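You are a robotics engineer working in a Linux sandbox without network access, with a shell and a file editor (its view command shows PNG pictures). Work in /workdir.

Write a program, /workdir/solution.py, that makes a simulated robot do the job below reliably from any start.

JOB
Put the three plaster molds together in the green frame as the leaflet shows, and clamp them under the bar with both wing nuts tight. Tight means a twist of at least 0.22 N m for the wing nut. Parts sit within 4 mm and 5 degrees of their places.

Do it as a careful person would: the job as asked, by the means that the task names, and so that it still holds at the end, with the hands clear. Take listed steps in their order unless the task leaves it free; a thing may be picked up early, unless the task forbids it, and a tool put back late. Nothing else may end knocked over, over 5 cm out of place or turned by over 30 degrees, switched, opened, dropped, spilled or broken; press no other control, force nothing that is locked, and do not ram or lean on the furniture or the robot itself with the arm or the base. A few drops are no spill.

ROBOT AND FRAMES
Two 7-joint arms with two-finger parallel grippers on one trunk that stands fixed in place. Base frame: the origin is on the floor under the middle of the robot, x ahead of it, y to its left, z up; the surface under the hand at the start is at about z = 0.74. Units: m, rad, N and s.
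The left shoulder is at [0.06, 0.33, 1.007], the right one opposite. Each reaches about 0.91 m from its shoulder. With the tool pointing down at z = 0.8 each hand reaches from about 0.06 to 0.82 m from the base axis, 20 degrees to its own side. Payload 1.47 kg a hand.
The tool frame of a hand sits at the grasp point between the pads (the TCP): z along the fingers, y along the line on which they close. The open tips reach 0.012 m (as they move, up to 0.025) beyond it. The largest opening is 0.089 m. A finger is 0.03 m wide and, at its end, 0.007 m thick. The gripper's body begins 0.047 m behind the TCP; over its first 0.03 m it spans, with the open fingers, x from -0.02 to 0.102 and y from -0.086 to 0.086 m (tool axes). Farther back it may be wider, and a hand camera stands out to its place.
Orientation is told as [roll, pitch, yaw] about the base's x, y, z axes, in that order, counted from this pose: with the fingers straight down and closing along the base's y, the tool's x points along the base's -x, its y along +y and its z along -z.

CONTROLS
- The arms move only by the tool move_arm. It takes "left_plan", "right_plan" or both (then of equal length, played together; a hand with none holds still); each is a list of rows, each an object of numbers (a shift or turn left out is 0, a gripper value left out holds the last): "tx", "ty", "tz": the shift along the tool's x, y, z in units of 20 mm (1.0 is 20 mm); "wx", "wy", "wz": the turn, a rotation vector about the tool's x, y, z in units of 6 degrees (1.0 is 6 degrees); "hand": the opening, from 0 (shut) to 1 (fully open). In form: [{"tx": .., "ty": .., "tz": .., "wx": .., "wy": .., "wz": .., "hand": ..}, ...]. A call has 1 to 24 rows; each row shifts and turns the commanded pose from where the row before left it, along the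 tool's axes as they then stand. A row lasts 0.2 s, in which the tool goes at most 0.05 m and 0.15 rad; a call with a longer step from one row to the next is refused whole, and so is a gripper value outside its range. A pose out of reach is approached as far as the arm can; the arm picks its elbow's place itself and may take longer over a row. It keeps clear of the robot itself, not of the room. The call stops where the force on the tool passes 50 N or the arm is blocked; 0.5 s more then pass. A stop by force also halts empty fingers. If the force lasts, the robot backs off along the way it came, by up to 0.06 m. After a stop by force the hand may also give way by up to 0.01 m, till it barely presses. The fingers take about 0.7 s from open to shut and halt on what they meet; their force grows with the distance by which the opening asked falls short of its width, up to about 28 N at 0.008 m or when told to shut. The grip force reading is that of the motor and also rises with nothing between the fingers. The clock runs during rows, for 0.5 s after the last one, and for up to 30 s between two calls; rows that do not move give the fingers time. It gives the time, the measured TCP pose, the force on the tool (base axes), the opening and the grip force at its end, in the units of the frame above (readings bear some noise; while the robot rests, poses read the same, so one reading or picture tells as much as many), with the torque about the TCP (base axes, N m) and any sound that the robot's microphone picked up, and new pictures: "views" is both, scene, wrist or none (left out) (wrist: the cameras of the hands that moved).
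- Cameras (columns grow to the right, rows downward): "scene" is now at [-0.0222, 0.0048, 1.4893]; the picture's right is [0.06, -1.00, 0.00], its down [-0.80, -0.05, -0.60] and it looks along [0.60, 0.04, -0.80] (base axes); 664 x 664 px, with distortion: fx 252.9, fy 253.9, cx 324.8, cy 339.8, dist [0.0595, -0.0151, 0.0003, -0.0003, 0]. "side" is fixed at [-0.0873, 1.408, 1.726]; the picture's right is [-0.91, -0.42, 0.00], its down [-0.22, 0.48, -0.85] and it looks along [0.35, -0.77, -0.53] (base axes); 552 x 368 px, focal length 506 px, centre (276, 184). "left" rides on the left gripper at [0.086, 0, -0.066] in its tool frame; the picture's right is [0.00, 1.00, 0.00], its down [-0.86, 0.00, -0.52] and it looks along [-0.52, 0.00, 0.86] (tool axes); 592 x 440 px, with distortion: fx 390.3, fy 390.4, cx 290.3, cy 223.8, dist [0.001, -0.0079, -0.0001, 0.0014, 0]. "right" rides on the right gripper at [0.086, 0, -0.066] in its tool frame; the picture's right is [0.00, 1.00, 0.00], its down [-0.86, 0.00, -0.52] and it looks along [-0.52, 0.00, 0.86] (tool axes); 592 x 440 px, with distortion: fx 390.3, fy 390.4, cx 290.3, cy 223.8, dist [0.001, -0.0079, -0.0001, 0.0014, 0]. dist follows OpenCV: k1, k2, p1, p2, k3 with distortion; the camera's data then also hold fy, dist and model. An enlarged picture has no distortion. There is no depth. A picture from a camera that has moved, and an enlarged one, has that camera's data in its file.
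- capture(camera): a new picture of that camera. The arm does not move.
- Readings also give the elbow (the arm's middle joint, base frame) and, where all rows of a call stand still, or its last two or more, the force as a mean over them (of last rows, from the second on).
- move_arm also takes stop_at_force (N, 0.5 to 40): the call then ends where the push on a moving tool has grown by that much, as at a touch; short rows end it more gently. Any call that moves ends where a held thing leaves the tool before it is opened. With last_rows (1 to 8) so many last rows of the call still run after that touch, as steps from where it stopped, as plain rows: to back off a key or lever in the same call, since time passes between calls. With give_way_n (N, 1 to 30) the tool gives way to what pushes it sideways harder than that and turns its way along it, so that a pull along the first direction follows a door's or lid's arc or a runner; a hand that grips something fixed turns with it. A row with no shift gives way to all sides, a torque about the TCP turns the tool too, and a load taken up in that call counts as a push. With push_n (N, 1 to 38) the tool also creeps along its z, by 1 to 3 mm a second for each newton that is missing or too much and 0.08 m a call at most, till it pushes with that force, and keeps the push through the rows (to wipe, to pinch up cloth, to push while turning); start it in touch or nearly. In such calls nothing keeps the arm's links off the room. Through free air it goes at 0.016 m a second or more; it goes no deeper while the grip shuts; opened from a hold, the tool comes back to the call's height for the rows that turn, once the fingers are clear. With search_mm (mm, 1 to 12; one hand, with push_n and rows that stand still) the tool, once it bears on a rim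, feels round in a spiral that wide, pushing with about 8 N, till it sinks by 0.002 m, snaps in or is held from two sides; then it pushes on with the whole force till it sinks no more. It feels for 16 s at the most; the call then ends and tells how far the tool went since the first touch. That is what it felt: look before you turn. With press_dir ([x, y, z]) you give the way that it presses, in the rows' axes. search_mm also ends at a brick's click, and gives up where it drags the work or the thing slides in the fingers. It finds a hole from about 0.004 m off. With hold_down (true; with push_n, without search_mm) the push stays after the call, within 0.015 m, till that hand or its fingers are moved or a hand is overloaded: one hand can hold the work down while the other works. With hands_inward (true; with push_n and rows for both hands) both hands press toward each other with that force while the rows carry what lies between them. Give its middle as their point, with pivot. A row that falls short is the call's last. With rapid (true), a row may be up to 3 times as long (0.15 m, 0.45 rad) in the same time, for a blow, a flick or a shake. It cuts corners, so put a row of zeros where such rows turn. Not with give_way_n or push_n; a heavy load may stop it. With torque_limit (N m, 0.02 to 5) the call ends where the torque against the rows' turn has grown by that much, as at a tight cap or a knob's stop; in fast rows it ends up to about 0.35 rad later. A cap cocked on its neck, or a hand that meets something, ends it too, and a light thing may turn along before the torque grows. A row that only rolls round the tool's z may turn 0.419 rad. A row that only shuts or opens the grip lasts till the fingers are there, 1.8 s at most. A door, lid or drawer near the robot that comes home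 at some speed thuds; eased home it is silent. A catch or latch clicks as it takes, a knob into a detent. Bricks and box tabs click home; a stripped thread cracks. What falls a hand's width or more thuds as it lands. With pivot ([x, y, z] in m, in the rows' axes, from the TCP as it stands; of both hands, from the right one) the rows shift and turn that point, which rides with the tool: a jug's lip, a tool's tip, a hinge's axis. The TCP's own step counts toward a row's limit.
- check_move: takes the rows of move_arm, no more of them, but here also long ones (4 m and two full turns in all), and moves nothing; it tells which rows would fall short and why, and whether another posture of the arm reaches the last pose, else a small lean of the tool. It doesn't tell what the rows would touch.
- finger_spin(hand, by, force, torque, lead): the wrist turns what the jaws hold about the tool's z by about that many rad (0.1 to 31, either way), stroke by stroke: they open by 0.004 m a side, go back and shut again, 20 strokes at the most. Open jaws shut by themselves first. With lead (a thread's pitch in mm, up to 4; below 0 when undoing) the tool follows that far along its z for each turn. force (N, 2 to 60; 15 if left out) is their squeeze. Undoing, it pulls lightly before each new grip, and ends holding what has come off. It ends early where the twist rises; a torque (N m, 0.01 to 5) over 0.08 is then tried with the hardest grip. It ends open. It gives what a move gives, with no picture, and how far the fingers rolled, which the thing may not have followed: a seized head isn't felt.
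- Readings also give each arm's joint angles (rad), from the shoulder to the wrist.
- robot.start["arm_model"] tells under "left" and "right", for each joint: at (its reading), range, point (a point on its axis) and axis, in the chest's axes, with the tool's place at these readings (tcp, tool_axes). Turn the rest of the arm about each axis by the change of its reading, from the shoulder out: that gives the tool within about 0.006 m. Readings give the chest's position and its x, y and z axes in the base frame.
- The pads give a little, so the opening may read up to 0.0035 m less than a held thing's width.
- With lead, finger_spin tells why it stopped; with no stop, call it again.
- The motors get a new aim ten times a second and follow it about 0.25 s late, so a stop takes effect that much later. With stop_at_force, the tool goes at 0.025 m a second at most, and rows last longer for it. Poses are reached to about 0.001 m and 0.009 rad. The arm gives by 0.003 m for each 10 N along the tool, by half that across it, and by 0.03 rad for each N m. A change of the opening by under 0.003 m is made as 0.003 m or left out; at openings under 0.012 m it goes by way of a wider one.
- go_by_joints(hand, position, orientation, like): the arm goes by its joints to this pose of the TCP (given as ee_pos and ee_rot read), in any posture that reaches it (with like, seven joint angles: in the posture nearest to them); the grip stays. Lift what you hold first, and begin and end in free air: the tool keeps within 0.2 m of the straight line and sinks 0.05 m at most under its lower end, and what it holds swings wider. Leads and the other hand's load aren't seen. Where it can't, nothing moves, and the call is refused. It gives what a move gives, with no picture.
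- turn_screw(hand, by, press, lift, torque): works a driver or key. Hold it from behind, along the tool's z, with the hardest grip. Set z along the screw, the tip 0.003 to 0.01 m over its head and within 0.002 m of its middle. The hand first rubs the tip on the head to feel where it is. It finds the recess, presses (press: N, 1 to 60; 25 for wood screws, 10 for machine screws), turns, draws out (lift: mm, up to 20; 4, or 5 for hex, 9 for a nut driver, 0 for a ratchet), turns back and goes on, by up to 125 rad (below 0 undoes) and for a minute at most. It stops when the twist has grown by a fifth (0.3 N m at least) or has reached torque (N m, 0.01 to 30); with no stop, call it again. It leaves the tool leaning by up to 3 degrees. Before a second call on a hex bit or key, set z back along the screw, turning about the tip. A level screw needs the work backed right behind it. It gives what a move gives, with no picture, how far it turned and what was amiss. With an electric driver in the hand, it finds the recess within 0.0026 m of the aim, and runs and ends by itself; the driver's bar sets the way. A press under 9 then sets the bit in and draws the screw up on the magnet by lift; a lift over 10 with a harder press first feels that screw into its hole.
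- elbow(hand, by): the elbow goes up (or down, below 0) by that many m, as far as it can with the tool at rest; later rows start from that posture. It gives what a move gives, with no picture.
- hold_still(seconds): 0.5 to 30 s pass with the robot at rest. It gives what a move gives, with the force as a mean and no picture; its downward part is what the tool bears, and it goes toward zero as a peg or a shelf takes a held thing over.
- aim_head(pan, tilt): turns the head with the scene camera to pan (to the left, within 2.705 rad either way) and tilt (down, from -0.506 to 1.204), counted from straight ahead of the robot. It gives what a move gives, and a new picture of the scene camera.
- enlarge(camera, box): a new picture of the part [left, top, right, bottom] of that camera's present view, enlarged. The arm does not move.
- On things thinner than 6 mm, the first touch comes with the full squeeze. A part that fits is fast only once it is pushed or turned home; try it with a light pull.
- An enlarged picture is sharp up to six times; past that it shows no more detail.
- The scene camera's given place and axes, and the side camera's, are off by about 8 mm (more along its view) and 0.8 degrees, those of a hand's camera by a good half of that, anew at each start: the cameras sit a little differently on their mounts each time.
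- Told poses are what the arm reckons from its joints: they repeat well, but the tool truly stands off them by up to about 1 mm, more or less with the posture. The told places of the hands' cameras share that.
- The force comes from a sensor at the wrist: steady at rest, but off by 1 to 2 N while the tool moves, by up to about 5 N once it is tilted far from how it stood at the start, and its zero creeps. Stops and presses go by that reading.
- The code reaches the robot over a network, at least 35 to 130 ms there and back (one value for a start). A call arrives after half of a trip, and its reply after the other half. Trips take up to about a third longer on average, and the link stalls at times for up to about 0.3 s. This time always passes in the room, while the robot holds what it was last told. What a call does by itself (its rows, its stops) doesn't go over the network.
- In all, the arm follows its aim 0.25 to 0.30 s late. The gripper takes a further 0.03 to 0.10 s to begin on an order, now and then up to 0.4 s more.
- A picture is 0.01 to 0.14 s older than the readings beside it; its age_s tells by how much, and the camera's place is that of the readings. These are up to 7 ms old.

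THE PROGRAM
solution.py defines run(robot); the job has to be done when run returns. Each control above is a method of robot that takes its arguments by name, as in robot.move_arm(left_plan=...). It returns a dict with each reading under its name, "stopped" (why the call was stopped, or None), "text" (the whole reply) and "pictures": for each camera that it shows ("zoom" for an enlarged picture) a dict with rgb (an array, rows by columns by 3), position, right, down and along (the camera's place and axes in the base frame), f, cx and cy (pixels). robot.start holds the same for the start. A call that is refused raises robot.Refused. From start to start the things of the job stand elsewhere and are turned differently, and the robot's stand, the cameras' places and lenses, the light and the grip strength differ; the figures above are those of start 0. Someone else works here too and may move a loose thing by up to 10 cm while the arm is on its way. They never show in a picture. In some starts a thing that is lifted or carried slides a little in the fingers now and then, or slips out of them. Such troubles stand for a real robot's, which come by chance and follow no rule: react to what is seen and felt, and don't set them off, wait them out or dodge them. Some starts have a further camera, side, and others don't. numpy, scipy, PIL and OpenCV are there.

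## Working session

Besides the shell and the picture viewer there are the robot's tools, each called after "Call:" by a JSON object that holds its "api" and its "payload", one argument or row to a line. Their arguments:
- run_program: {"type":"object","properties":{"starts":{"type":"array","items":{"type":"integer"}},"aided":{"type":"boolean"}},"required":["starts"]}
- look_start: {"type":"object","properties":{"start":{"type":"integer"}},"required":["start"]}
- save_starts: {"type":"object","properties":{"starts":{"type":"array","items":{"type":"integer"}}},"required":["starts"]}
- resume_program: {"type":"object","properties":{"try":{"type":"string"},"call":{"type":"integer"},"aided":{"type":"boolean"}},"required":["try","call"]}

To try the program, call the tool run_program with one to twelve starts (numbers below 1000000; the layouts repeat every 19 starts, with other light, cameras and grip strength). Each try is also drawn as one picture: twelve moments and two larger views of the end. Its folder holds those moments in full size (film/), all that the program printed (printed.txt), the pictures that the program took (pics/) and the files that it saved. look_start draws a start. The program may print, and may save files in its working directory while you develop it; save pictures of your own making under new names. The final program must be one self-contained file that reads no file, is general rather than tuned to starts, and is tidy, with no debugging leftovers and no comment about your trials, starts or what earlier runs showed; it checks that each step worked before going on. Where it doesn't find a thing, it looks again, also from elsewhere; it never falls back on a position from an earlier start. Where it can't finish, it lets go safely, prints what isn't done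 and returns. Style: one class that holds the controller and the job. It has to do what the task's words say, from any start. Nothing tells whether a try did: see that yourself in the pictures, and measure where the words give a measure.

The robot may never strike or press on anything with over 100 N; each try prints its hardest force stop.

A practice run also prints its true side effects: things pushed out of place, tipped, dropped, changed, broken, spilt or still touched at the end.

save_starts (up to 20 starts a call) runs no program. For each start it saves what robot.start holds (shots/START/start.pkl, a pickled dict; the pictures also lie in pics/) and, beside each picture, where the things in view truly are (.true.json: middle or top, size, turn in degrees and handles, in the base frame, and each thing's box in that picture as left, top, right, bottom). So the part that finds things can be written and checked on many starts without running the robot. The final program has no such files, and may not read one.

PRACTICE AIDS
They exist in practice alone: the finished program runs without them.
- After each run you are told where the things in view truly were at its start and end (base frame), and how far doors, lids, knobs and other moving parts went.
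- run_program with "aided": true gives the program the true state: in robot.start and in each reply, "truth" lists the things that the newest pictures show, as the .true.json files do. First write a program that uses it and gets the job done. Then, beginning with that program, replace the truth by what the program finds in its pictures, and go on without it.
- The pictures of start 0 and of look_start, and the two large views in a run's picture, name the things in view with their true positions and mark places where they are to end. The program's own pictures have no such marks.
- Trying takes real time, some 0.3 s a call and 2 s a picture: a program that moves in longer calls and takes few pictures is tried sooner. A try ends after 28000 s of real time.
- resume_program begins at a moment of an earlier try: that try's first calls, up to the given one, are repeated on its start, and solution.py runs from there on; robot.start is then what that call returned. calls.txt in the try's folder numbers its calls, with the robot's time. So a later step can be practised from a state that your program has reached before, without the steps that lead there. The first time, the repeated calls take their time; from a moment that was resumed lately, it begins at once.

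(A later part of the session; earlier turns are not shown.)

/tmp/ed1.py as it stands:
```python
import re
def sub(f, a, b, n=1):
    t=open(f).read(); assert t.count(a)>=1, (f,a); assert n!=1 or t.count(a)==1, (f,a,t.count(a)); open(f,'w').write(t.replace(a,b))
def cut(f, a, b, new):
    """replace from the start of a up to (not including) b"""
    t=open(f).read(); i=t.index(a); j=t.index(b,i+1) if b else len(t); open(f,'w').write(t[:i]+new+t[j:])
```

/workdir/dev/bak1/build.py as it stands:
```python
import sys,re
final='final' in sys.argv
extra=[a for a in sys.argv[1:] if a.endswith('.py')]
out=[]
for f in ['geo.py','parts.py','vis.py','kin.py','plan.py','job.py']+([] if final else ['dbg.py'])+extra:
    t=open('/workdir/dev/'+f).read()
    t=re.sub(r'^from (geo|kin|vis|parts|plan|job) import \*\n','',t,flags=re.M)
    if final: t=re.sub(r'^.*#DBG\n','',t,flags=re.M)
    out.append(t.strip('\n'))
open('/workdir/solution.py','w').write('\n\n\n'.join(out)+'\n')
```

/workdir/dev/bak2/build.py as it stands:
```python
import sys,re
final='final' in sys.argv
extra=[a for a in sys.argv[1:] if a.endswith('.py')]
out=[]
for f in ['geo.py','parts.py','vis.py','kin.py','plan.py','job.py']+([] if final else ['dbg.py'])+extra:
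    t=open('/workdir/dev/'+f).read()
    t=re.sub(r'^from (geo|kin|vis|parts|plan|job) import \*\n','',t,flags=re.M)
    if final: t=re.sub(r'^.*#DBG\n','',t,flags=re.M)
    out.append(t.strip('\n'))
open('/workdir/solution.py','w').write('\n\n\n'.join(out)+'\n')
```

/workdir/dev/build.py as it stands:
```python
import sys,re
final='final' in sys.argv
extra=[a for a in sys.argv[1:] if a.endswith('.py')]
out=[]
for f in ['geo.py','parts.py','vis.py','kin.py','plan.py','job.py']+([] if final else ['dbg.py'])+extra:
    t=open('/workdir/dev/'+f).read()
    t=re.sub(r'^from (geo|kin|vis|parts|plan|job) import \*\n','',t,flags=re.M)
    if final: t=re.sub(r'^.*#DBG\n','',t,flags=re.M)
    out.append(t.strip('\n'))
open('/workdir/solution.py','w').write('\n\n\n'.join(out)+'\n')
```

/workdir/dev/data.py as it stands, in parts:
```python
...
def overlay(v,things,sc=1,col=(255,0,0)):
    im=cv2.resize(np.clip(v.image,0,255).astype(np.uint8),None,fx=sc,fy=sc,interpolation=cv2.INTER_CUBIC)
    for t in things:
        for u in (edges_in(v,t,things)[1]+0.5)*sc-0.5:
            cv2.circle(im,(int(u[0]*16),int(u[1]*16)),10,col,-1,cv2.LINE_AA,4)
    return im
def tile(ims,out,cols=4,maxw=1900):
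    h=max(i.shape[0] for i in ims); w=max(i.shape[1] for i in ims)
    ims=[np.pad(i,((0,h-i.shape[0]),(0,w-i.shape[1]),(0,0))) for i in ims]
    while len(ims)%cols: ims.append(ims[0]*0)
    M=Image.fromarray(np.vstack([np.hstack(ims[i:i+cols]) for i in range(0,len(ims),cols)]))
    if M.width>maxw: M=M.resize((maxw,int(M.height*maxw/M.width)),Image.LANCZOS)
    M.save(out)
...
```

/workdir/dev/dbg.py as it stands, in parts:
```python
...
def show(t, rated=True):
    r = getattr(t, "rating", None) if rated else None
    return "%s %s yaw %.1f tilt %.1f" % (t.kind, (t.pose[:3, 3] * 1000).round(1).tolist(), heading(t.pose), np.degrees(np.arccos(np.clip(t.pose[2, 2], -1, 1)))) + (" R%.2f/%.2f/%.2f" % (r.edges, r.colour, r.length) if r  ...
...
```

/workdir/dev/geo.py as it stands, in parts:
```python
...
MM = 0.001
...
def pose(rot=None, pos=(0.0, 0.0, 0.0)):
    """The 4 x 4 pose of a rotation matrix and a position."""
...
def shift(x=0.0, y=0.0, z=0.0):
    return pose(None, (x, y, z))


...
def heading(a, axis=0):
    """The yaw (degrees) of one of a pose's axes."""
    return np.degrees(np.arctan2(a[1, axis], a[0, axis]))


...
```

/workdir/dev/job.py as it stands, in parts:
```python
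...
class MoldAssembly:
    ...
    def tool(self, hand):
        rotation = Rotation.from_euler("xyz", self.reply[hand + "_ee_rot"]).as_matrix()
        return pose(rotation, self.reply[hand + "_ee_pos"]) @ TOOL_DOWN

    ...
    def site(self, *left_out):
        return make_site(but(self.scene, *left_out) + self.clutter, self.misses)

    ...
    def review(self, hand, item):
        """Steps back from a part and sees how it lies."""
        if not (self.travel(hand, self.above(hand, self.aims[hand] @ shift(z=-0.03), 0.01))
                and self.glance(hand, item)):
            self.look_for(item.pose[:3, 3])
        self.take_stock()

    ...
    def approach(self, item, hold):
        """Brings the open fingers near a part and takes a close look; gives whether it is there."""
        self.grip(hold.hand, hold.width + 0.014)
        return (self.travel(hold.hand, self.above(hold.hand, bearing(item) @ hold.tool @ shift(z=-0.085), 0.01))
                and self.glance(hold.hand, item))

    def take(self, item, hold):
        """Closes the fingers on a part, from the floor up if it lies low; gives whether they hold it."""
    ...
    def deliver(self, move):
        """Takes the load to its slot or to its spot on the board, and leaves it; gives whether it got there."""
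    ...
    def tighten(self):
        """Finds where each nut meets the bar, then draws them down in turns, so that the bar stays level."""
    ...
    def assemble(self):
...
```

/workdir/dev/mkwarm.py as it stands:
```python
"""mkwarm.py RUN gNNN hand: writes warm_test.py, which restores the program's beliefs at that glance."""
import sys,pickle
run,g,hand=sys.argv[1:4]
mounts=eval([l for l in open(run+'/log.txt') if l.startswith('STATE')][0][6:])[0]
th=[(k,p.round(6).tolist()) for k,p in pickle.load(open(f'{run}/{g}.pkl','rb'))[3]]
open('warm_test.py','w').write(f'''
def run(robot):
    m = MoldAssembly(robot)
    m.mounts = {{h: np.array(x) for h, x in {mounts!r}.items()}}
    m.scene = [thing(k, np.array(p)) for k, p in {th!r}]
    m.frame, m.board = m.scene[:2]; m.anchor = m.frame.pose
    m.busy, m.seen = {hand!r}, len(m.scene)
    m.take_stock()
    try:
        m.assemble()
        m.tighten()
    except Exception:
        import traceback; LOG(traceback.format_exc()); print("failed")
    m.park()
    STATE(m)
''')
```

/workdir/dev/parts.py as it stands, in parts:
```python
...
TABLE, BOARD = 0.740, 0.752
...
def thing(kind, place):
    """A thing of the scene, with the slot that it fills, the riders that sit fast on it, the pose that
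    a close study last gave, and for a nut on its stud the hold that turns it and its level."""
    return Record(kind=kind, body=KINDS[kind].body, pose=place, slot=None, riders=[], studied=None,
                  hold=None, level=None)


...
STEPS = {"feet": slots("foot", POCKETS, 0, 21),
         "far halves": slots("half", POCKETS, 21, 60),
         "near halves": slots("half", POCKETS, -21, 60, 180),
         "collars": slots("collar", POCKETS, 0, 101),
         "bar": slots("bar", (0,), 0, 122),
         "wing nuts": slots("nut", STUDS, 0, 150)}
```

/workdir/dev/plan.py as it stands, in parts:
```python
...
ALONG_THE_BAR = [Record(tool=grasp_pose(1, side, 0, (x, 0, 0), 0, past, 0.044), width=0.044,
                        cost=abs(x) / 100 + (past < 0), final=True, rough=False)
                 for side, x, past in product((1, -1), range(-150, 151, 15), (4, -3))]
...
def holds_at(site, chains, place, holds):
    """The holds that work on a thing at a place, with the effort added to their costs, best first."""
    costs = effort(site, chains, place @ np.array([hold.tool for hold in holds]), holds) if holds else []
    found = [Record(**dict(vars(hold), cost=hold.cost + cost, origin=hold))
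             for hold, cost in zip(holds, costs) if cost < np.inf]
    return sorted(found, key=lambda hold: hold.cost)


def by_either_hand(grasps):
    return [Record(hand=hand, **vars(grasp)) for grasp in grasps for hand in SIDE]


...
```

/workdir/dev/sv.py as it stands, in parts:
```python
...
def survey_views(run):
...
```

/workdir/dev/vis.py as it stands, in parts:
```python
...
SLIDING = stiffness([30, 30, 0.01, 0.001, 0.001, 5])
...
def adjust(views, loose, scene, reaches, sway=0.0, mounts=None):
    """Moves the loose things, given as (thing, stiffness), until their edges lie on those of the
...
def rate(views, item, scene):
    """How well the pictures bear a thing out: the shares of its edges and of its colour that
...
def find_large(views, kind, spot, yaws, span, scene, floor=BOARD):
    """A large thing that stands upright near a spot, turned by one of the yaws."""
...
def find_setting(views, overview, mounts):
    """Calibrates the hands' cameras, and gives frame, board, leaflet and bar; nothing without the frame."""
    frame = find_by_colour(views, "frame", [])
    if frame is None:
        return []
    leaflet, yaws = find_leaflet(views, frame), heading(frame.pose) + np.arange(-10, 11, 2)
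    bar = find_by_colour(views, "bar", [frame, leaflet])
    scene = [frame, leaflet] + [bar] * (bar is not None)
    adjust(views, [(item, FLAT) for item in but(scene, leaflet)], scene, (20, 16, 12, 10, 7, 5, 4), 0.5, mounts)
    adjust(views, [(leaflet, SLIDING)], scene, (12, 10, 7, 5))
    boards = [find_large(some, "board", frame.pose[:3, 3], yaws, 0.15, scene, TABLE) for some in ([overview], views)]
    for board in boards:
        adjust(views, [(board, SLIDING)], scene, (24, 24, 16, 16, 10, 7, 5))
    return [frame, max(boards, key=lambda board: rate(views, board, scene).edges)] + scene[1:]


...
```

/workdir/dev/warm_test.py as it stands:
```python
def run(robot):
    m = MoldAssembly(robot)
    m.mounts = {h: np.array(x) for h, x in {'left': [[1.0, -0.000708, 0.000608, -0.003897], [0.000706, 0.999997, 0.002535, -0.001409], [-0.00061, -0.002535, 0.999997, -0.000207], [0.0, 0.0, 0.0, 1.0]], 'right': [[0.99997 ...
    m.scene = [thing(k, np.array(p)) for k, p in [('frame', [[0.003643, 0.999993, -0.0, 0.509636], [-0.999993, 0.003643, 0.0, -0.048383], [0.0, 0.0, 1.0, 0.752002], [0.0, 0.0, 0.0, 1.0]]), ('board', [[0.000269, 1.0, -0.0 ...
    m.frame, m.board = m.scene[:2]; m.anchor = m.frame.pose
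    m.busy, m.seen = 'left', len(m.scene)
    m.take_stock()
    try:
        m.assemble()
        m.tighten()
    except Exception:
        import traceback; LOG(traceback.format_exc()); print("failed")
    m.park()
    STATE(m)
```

```bash
cd /workdir/runs/041_start108; cut -c1-170 log.txt | head -60; grep "twisted\|nuts at" log.txt | cut -c1-120
```

```text
MOVE bar [396.4, -42.0, 761.0] yaw -89.3 tilt 0.0 left final 4.6 w 0.044  lean 15 15 to [ 0.51  -0.048  0.874] t 812.1
  frame 0.71 0.73 frame [509.7, -49.7, 752.0] yaw -90.0 tilt 0.0
  glance  bar [394.8, 46.1, 764.6] yaw -89.3 tilt 7.0 e0.93 c0.94 l0.79 moved [-1.6 88.1  3.6  0.3  7.   0. ] dz -1.1
  saved g001
MOVE bar [394.8, 46.1, 764.6] yaw -89.3 tilt 7.0 left final 3.4 w 0.044  lean 16 15 to [ 0.51  -0.05   0.874] t 820.4
  frame 0.57 0.58 frame [510.0, -49.6, 752.0] yaw -89.9 tilt 0.0
  glance  bar [395.7, 44.2, 761.0] yaw -89.3 tilt 0.0 e0.99 c0.85 l0.89 moved [ 0.9 -1.9 -3.6 -0.3 -7.  -0. ] dz 0.5
  saved g002
  depths [-5.4, -5.4, -5.4]
  width 0.0439 0.044 [ 0.   0.6 -0.8]
  glance held bar [509.4, -50.4, 909.3] yaw -89.9 tilt 0.2 e0.97 c0.38 l0.35 moved [-0.6 -0.8  0.   0.3  0.1  0.1] dz 0.7
  saved g003
  poised [ 0.4  0.2 -0.4 -0.   0.2  0.2]
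  stop stopped in row 11 (left hand): force [-0.9  0.8  0.3] [-0.12 -0.06  0.  ]
  height [ 0.5 -0.2 -0.6 -0.  -0.1  0. ]
  frame 0.86 0.87 frame [509.8, -49.6, 752.0] yaw -89.9 tilt 0.0
  glance  bar [510.7, -48.7, 874.0] yaw -90.0 tilt 0.0 e0.99 c0.66 l0.82 moved [ 0.2  1.1  0.6  0.   0.1 -0. ] dz 0.3
  saved g004
  misfit [1.2 0.  0. ]
MOVE nut [358.2, 190.8, 759.9] yaw 88.8 tilt 97.3 right park 6.4 w 0.046  lean 14 61 to [0.56  0.19  0.767] t 849.1
  elbow left 0.023 0.002 [ 20. -53. -25. 127. -20. 103.  -0.] [-13. -45. -10. 128.  -7.  97. -20.] [-0.12  0.42  1.22] [0.0003 0.    ] 1.4 None
  glance  nut [358.0, 189.9, 759.9] yaw 89.0 tilt 97.3 e0.74 c0.78 l0.26 moved [-0.2 -0.9  0.   0.  -0.   0.1] dz -1.1
  saved g005
  depths [-1.0, -1.0, -1.0]
  floor at -3.5 2.3
  width 0.0456 0.046 [ 0.4 -0.6  0.8]
  frame 0.64 0.68 frame [509.4, -50.9, 752.0] yaw -89.9 tilt 0.0
  glance held nut [558.9, 189.8, 791.7] yaw 70.2 tilt 31.0 e0.93 c0.55 l0.24 moved [ 0.  -0.7  0.  -5.4  2.7 -9.9] dz 1.6
  saved g006
  stop stopped in row 13 (right hand): force [0.4 0.2 0.5] [0.   0.05 0.01]
  down at [-0.  -0.2 -2. ]
  glance  nut [551.0, 191.2, 764.0] yaw 70.1 tilt 0.0 e0.83 c0.60 l0.21 moved [ -8.9   1.4  -1.1  -4.8 -30.4   1.5] dz 0.4
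  saved g007
MOVE nut [551.0, 191.2, 764.0] yaw 70.1 tilt 0.0 left final 0.3 w 0.0033  lean 0 0 to [0.509 0.099 0.902] t 903.9
  off 2.0 0.25
  off 2.7 0.16
  off 2.1 0.19
  elbow right 0.021 0.003 [ 17. -52. -24. 127. -19. 102.  -2.] [-12. -45. -10. 129.  -7.  97. -20.] [-0.13 -0.41  1.23] [0.001  0.1146] 1.3 None
  glance  nut [552.0, 192.7, 764.0] yaw 70.1 tilt 0.0 e0.75 c0.79 l0.23 moved [ 0.9  1.4 -0.   0.  -0.  -0.1] dz -0.1
  saved g008
  depths [-14.5, -14.5, -14.5]
  width 0.0041 0.0033 [ 0.2 -0.2 -0.3]
  frame 0.8 0.8 frame [509.6, -49.5, 752.0] yaw -89.9 tilt 0.0
  glance held nut [508.4, 98.7, 913.7] yaw 62.9 tilt 0.5 e0.86 c0.43 l0.08 moved [-0.6 -0.2  0.   0.4 -0.2 -0. ] dz 0.0
  saved g009
  poised [ 0.1  0.3 -0.   0.1 -0.   0.2]
  stop stopped in row 8 (left hand): force [-0.1  0.5 -0.3] [-0.13 -0.06  0.  ]
  height [-0.  -0.5  0.5  0.1 -0.   0.2]
  pull -3.6 [0. 0. 0.]
  pull -1.2 [0.  0.1 0. ]
  pull 2.1 [0.  0.1 0. ]
  pull 3.8 [-0.1  0.1  0. ]
  off 2.4 0.42
  regrip 0.0041 [ 2.1  0.  -0.4] [-0.22 -0.06 -0.03] [0.5096 0.0994 0.9282] 0.9283
  regrip 0.0041 [-0.8  2.5 -0.2] [-0.11 -0.08 -0.01] [0.509  0.1004 0.9273] 0.9275
  regrip 0.0041 [-0.2  2.2 -0.2] [-0.05 -0.04 -0.01] [0.5091 0.1004 0.9264] 0.9269
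  regrip 0.0041 [-0.1  1.6 -0.4] [-0.12  0.    0.04] [0.5092 0.1003 0.9263] 0.9263
  regrip 0.0041 [ 0.   0.9 -0.4] [-0.12 -0.01 -0.02] [0.5091 0.1001 0.9253] 0.9257
  regrip 0.0041 [-0.2  2.1 -0.4] [-0.11 -0.02  0.  ] [0.5089 0.1004 0.9252] 0.9251
  regrip 0.0041 [-0.3  1.8 -0.4] [-0.15 -0.04  0.  ] [0.5091 0.1004 0.924 ] 0.9245
  twisted 0.15 0.0 115.0 [0.02 0.04 0.02 0.03 0.02 0.02 0.03 0.04 0.05 0.06 0.04 0.06 0.08 0.05 0.07 0.08 0.07 0.07 0.1 
  twisted 0.24 0.006 40.5 [0.12 0.08 0.14 0.14 0.11 0.13 0.23 0.11 0.16 0.3  0.23 0.21]
  twisted 0.33 0.006 16.4 [0.17 0.24 0.28 0.31 0.32 0.32 0.34]
  twisted 0.33 0.0 6.0 [0.44 0.42 0.43]
nuts at [142.2, 142.7]
```

```bash
cd /workdir/dev; grep -B3 "MOVE bar" ../runs/038_start105/log.txt | cut -c1-150; T=$(grep "MOVE bar" ../runs/038_start105/log.txt | awk '{print $NF}'); awk -v t=$T '$2>t-3 && $2<t+3' ../runs/038_start105/calls.txt; grep "MOVE collar" ../runs/038_start105/log.txt | tail -1 | cut -c1-150
```

```text
  glance  collar [563.0, 37.0, 853.0] yaw -90.1 tilt 0.0 e0.98 c0.37 l0.43 moved [ 1.7 -0.4  0.8 -0.1 -0.   0.1] dz -0.8
  saved g041
  misfit [1.  0.  0.1]
MOVE bar [440.3, -50.8, 761.0] yaw -90.0 tilt 0.0 right final 0.8 w 0.044  lean 0 0 to [ 0.562 -0.051  0.874] t 680.4
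276 678.1 s move_arm
277 680.4 s move_arm
278 680.5 s capture
279 682.8 s move_arm
MOVE collar [390.0, -486.1, 758.5] yaw 8.5 tilt 8.4 right final 1.4 w 0.052  lean 8 0 to [0.562 0.037 0.853] t 643.7
```

```bash
cd /workdir/dev; ./py mkwarm.py /workdir/runs/038_start105 g041 right; python - <<'E'
t=open('warm_test.py').read()
t=t.replace('''        m.assemble()
        m.tighten()
''','''        bar = [i for i in m.scene if i.kind == "bar"][0]
        hold = [h for h in holds_at(m.site(bar), m.chains, bar.pose, by_either_hand(ALONG_THE_BAR)) if h.hand == "right" and (bar.pose @ h.tool)[1, 3] < -0.19 and h.tool[2, 3] > 0.022][0]
        print(m.approach(bar, hold), m.take(bar, hold))
        m.deliver(Record(item=bar, sliding=True, target=shift(0.036) @ bar.pose))
        m.review("right", bar)
        del STEPS["wing nuts"]
        m.assemble()
''')
open('warm_test.py','w').write(t)
E
python build.py warm_test.py
```

```text
(no output)
```

Call:
{"api": "resume_program", "payload": {
  "try": "038_start105",
  "call": 278
}}

```text
start 105: the program ran to its end; ended at 786 s after 45 calls; force stops 0; side effects: none; picture: runs/042_start105/film.png
truly, at the start (base frame, m): mold foot middle [0.679, 0.306, 0.76], turned -98.0 degrees; mold half middle [0.586, 0.175, 0.785], turned 37.0 degrees; mold half middle [0.582, -0.279, 0.785], turned -149.0 degrees; mold collar middle [0.615, -0.385, 0.764], turned -90.0 degrees; mold foot middle [0.441, 0.31, 0.763], turned 52.0 degrees; mold half middle [0.483, 0.178, 0.785], turned -64.0 degrees; mold half middle [0.465, -0.285, 0.785], turned 30.0 degrees; mold collar middle [0.39, -0.485, 0.758], turned 9.0 degrees; mold foot middle [0.348, 0.318, 0.763], turned 172.0 degrees; mold half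 middle [0.377, 0.215, 0.785], turned -167.0 degrees; mold half middle [0.353, -0.26, 0.785], turned -35.0 degrees; mold collar middle [0.624, -0.482, 0.758], turned 18.0 degrees; clamp bar middle [0.44, -0.05, 0.761], turned -90.0 degrees; wing nut middle [0.364, 0.116, 0.759], turned 132.0 degrees; wing nut middle [0.342, -0.163, 0.757], turned -179.0 degrees; mold frame middle [0.56, -0.05, 0.821], turned -90.0 degrees
truly, at the end (base frame, m): mold foot middle [0.561, -0.138, 0.773], turned -90.0 degrees; mold half middle [0.541, -0.049, 0.812], turned 90.0 degrees; mold half middle [0.581, -0.05, 0.812], turned -90.0 degrees; mold collar middle [0.562, -0.138, 0.853], turned -90.0 degrees; mold foot middle [0.561, -0.049, 0.773], turned 90.0 degrees; mold half middle [0.581, 0.038, 0.812], turned -90.0 degrees; mold half middle [0.581, -0.138, 0.812], turned -90.0 degrees; mold collar middle [0.562, 0.038, 0.853], turned -90.0 degrees; mold foot middle [0.561, 0.038, 0.773], turned 90.0 degrees; mold half middle [0.541, 0.038, 0.812], turned 90.0 degrees; mold half middle [0.541, -0.138, 0.812], turned 90.0 degrees; mold collar middle [0.562, -0.05, 0.853], turned 90.0 degrees; clamp bar middle [0.561, -0.049, 0.874], turned -90.0 degrees; wing nut middle [0.364, 0.116, 0.759], turned 132.0 degrees; wing nut middle [0.342, -0.163, 0.757], turned -179.0 degrees
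True True
```

```bash
cd /workdir/runs/042_start105; cut -c1-170 log.txt | head -60
```

```text
  frame 0.42 0.52 frame [560.1, -50.4, 752.0] yaw -89.9 tilt 0.0
  glance  bar [440.2, -49.7, 761.0] yaw -90.0 tilt 0.0 e0.97 c0.74 l0.76 moved [-0.1  1.1  0.  -0.  -0.   0. ] dz 0.4
  saved g001
  depths [-12.0, -12.0, -12.0]
  width 0.044 0.044 [-0.4  0.  -0.4]
  frame 0.38 0.47 frame [559.4, -50.5, 752.0] yaw -89.8 tilt 0.0
  glance  bar [475.9, -50.1, 761.0] yaw -89.8 tilt 0.0 e0.96 c0.73 l0.76 moved [ 0.6 -0.3 -0.8 -0.   0.2 -0. ] dz 0.2
  saved g002
MOVE bar [475.9, -50.1, 761.0] yaw -89.8 tilt 0.0 left park 3.8 w 0.044  lean 0 0 to [ 0.436 -0.05   0.761] t 703.4
  elbow right 0.014 0.0 [ 11. -50. -21. 127. -16. 100.  -6.] [-23. -45.  -3. 128.  -3.  96. -26.] [-0.13 -0.38  1.23] [0.0006 0.1621] 1.4 None
  frame 0.49 0.5 frame [561.6, -51.0, 752.0] yaw -89.8 tilt 0.0
  glance  bar [476.1, -50.5, 761.0] yaw -89.9 tilt 0.0 e0.98 c0.69 l0.38 moved [ 0.2 -0.4 -0.   0.  -0.  -0. ] dz 0.1
  saved g003
  depths [-2.0, -2.0, -2.0]
  width 0.044 0.044 [0.2 0.6 0.1]
  frame 0.65 0.65 frame [561.2, -51.2, 752.0] yaw -89.8 tilt 0.0
  glance  bar [436.6, -50.7, 761.0] yaw -89.9 tilt 0.0 e0.98 c0.82 l0.38 moved [ 0.1 -0.2 -0.4 -0.1  0.1 -0.1] dz 0.1
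  saved g004
MOVE bar [436.6, -50.7, 761.0] yaw -89.9 tilt 0.0 right final 0.8 w 0.044  lean 0 0 to [ 0.561 -0.051  0.874] t 736.2
  frame 0.55 0.56 frame [561.0, -50.1, 752.0] yaw -89.9 tilt 0.0
  glance  bar [436.5, -50.4, 761.0] yaw -89.9 tilt 0.0 e0.99 c0.90 l0.80 moved [-0.   0.2  0.  -0.  -0.   0. ] dz 1.1
  saved g005
  depths [-5.0, -5.0, -5.0]
  width 0.044 0.044 [ 0.3  0.4 -0.6]
  frame 0.87 0.87 frame [561.6, -50.2, 752.0] yaw -89.9 tilt 0.0
  glance held bar [562.2, -50.2, 909.7] yaw -90.1 tilt 0.2 e0.98 c0.59 l0.35 moved [ 1.3 -0.5  0.   0.1 -0.   0. ] dz 1.3
  saved g006
  poised [-0.5 -0.1  0.3  0.  -0.2 -0.2]
  stop stopped in row 11 (right hand): force [ 0.3  0.2 -0.6] [-0.04  0.09  0.  ]
  height [-0.2  0.3 -0.6 -0.  -0.1 -0.2]
  frame 0.71 0.71 frame [561.5, -50.4, 752.0] yaw -89.9 tilt 0.0
  glance  bar [561.3, -49.4, 874.0] yaw -90.1 tilt 0.0 e0.98 c0.74 l0.78 moved [-0.2  0.6  0.6  0.   0.1  0. ] dz 0.6
  saved g007
  misfit [1.1 0.  0.2]
END t 786.4
STATE ({'left': [[0.999975, -0.001479, -0.006898, 0.001], [0.001518, 0.999983, 0.005626, 0.002476], [0.00689, -0.005637, 0.99996, -0.008055], [0.0, 0.0, 0.0, 1.0]], 'righ
```

```bash
cd /workdir/dev; cat sv.py; cat > /tmp/bd.py <<'E'
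from sv import *
import vis
for s in (111,):
    views,ov=survey_views(s)
    mounts={'left':np.eye(4),'right':np.eye(4)}
    sc=find_setting(views,ov,mounts)
    fr=sc[0]; print(show(fr)); print(show(sc[1]), rate(views,sc[1],sc).edges)
    for dy in range(-30,31,10):
        b=thing('board',fr.pose@shift(dy*MM,-0.06,0)); adjust(views,[(b,SLIDING)],sc,(24,24,16,16,10,7,5)); print(dy,show(b),round(rate(views,b,sc).edges,3))
    yaws=heading(fr.pose)+np.arange(-10,11,2)
    for some in ([ov],views):
        b=find_large(some,'board',fr.pose[:3,3],yaws,0.15,sc,TABLE); print(show(b)); adjust(views,[(b,SLIDING)],sc,(24,24,16,16,10,7,5)); print('  ',show(b),round(rate(views,b,sc).edges,3))
E
./py /tmp/bd.py
```

```text
from data import *
import os
def survey_views(run):
    fs=sorted(glob.glob(run+'/pics/*.png'),key=lambda f:int(f.split('/')[-1].split('_')[0]))
    fs=[f for f in fs if '/000_' not in f]
    ov=load(fs[0]); views=[]
    for f in fs[1:]:
        if 'scene' in f: break
        if views and views[-1].hand=='right' and 'left' in f: break
        if sum(v.hand=='right' for v in views)==6: break
        views.append(load(f))
    return ov,views
def setting(run):
    ov,views=survey_views(run); mounts={h:np.eye(4) for h in SIDE}
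    scene=find_setting(views,ov,mounts)
    return views,scene,mounts
def start_of(run): return int(run.split('start')[1])
def cached(s):
    run,mounts,th=pickle.load(open('/tmp/set/%d.pkl'%s,'rb'))
    ov,views=survey_views(run)
    for v in views: v.pose=v.told@mounts[v.hand]
    return ov,views,[thing(k,p) for k,p in th],mounts
STARTS=sorted(int(os.path.basename(f)[:-4]) for f in glob.glob('/tmp/set/*.pkl'))Traceback (most recent call last):
  File "/tmp/bd.py", line 4, in <module>
    views,ov=survey_views(s)
             ~~~~~~~~~~~~^^^
  File "/workdir/dev/sv.py", line 4, in survey_views
    fs=sorted(glob.glob(run+'/pics/*.png'),key=lambda f:int(f.split('/')[-1].split('_')[0]))
                        ~~~^~~~~~~~~~~~~~
TypeError: unsupported operand type(s) for +: 'int' and 'str'
```

```bash
cd /workdir/dev; sed -i "s|views,ov=survey_views(s)|ov,views=survey_views('/workdir/runs/036_start%d'%s)|" /tmp/bd.py; cat >> /tmp/bd.py <<'E'
    tile([overlay(v,[sc[1]]) for v in [ov]+views[:11]],'/tmp/m2.png',4)
E
./py /tmp/bd.py
```

```text
frame  [511.27   1.46 752.05] yaw -90.1 up [-0.  0.  1.] tilt 0.1
board  [451.9 -22.9 752. ] yaw -90.2 up [ 0. -0.  1.] tilt 0.0 0.5817945132373401
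-30 board  [451.82   2.34 751.93] yaw -90.2 up [-0.  0.  1.] tilt 0.1 0.653
-20 board  [451.82   2.35 751.93] yaw -90.2 up [-0.  0.  1.] tilt 0.1 0.653
-10 board  [451.82   2.3  751.93] yaw -90.2 up [-0.  0.  1.] tilt 0.1 0.653
0 board  [451.82   2.3  751.93] yaw -90.2 up [-0.  0.  1.] tilt 0.1 0.653
10 board  [451.79 -13.64 751.92] yaw -90.2 up [-0.  0.  1.] tilt 0.1 0.566
20 board  [451.76 -18.78 751.92] yaw -90.2 up [-0.  0.  1.] tilt 0.1 0.577
30 board  [451.74 -26.91 751.92] yaw -90.2 up [-0.  0.  1.] tilt 0.1 0.577
board  [424.66  17.12 752.  ] yaw -90.1 up [0. 0. 1.] tilt 0.0
   board  [412.54   2.66 752.  ] yaw -90.4 up [ 0. -0.  1.] tilt 0.0 0.264
board  [445.12 -13.56 752.  ] yaw -90.1 up [0. 0. 1.] tilt 0.0
   board  [451.9  -18.31 752.  ] yaw -90.2 up [ 0. -0.  1.] tilt 0.0 0.578
```

```bash
cd /workdir/dev; python - <<'E'
exec(open('/tmp/ed1.py').read())
sub('vis.py','''    for board in boards:
        adjust(''','''    boards = [thing("board", board.pose @ shift(x)) for board in boards for x in (0.0, -0.025, 0.025)]
    for board in boards:
        adjust(''')
E
./py /tmp/bd.py | head -2; python build.py
```

```text
frame  [511.27   1.46 752.05] yaw -90.1 up [-0.  0.  1.] tilt 0.1
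board  [451.95   2.39 752.  ] yaw -90.2 up [ 0. -0.  1.] tilt 0.0 0.6512404467853545
```

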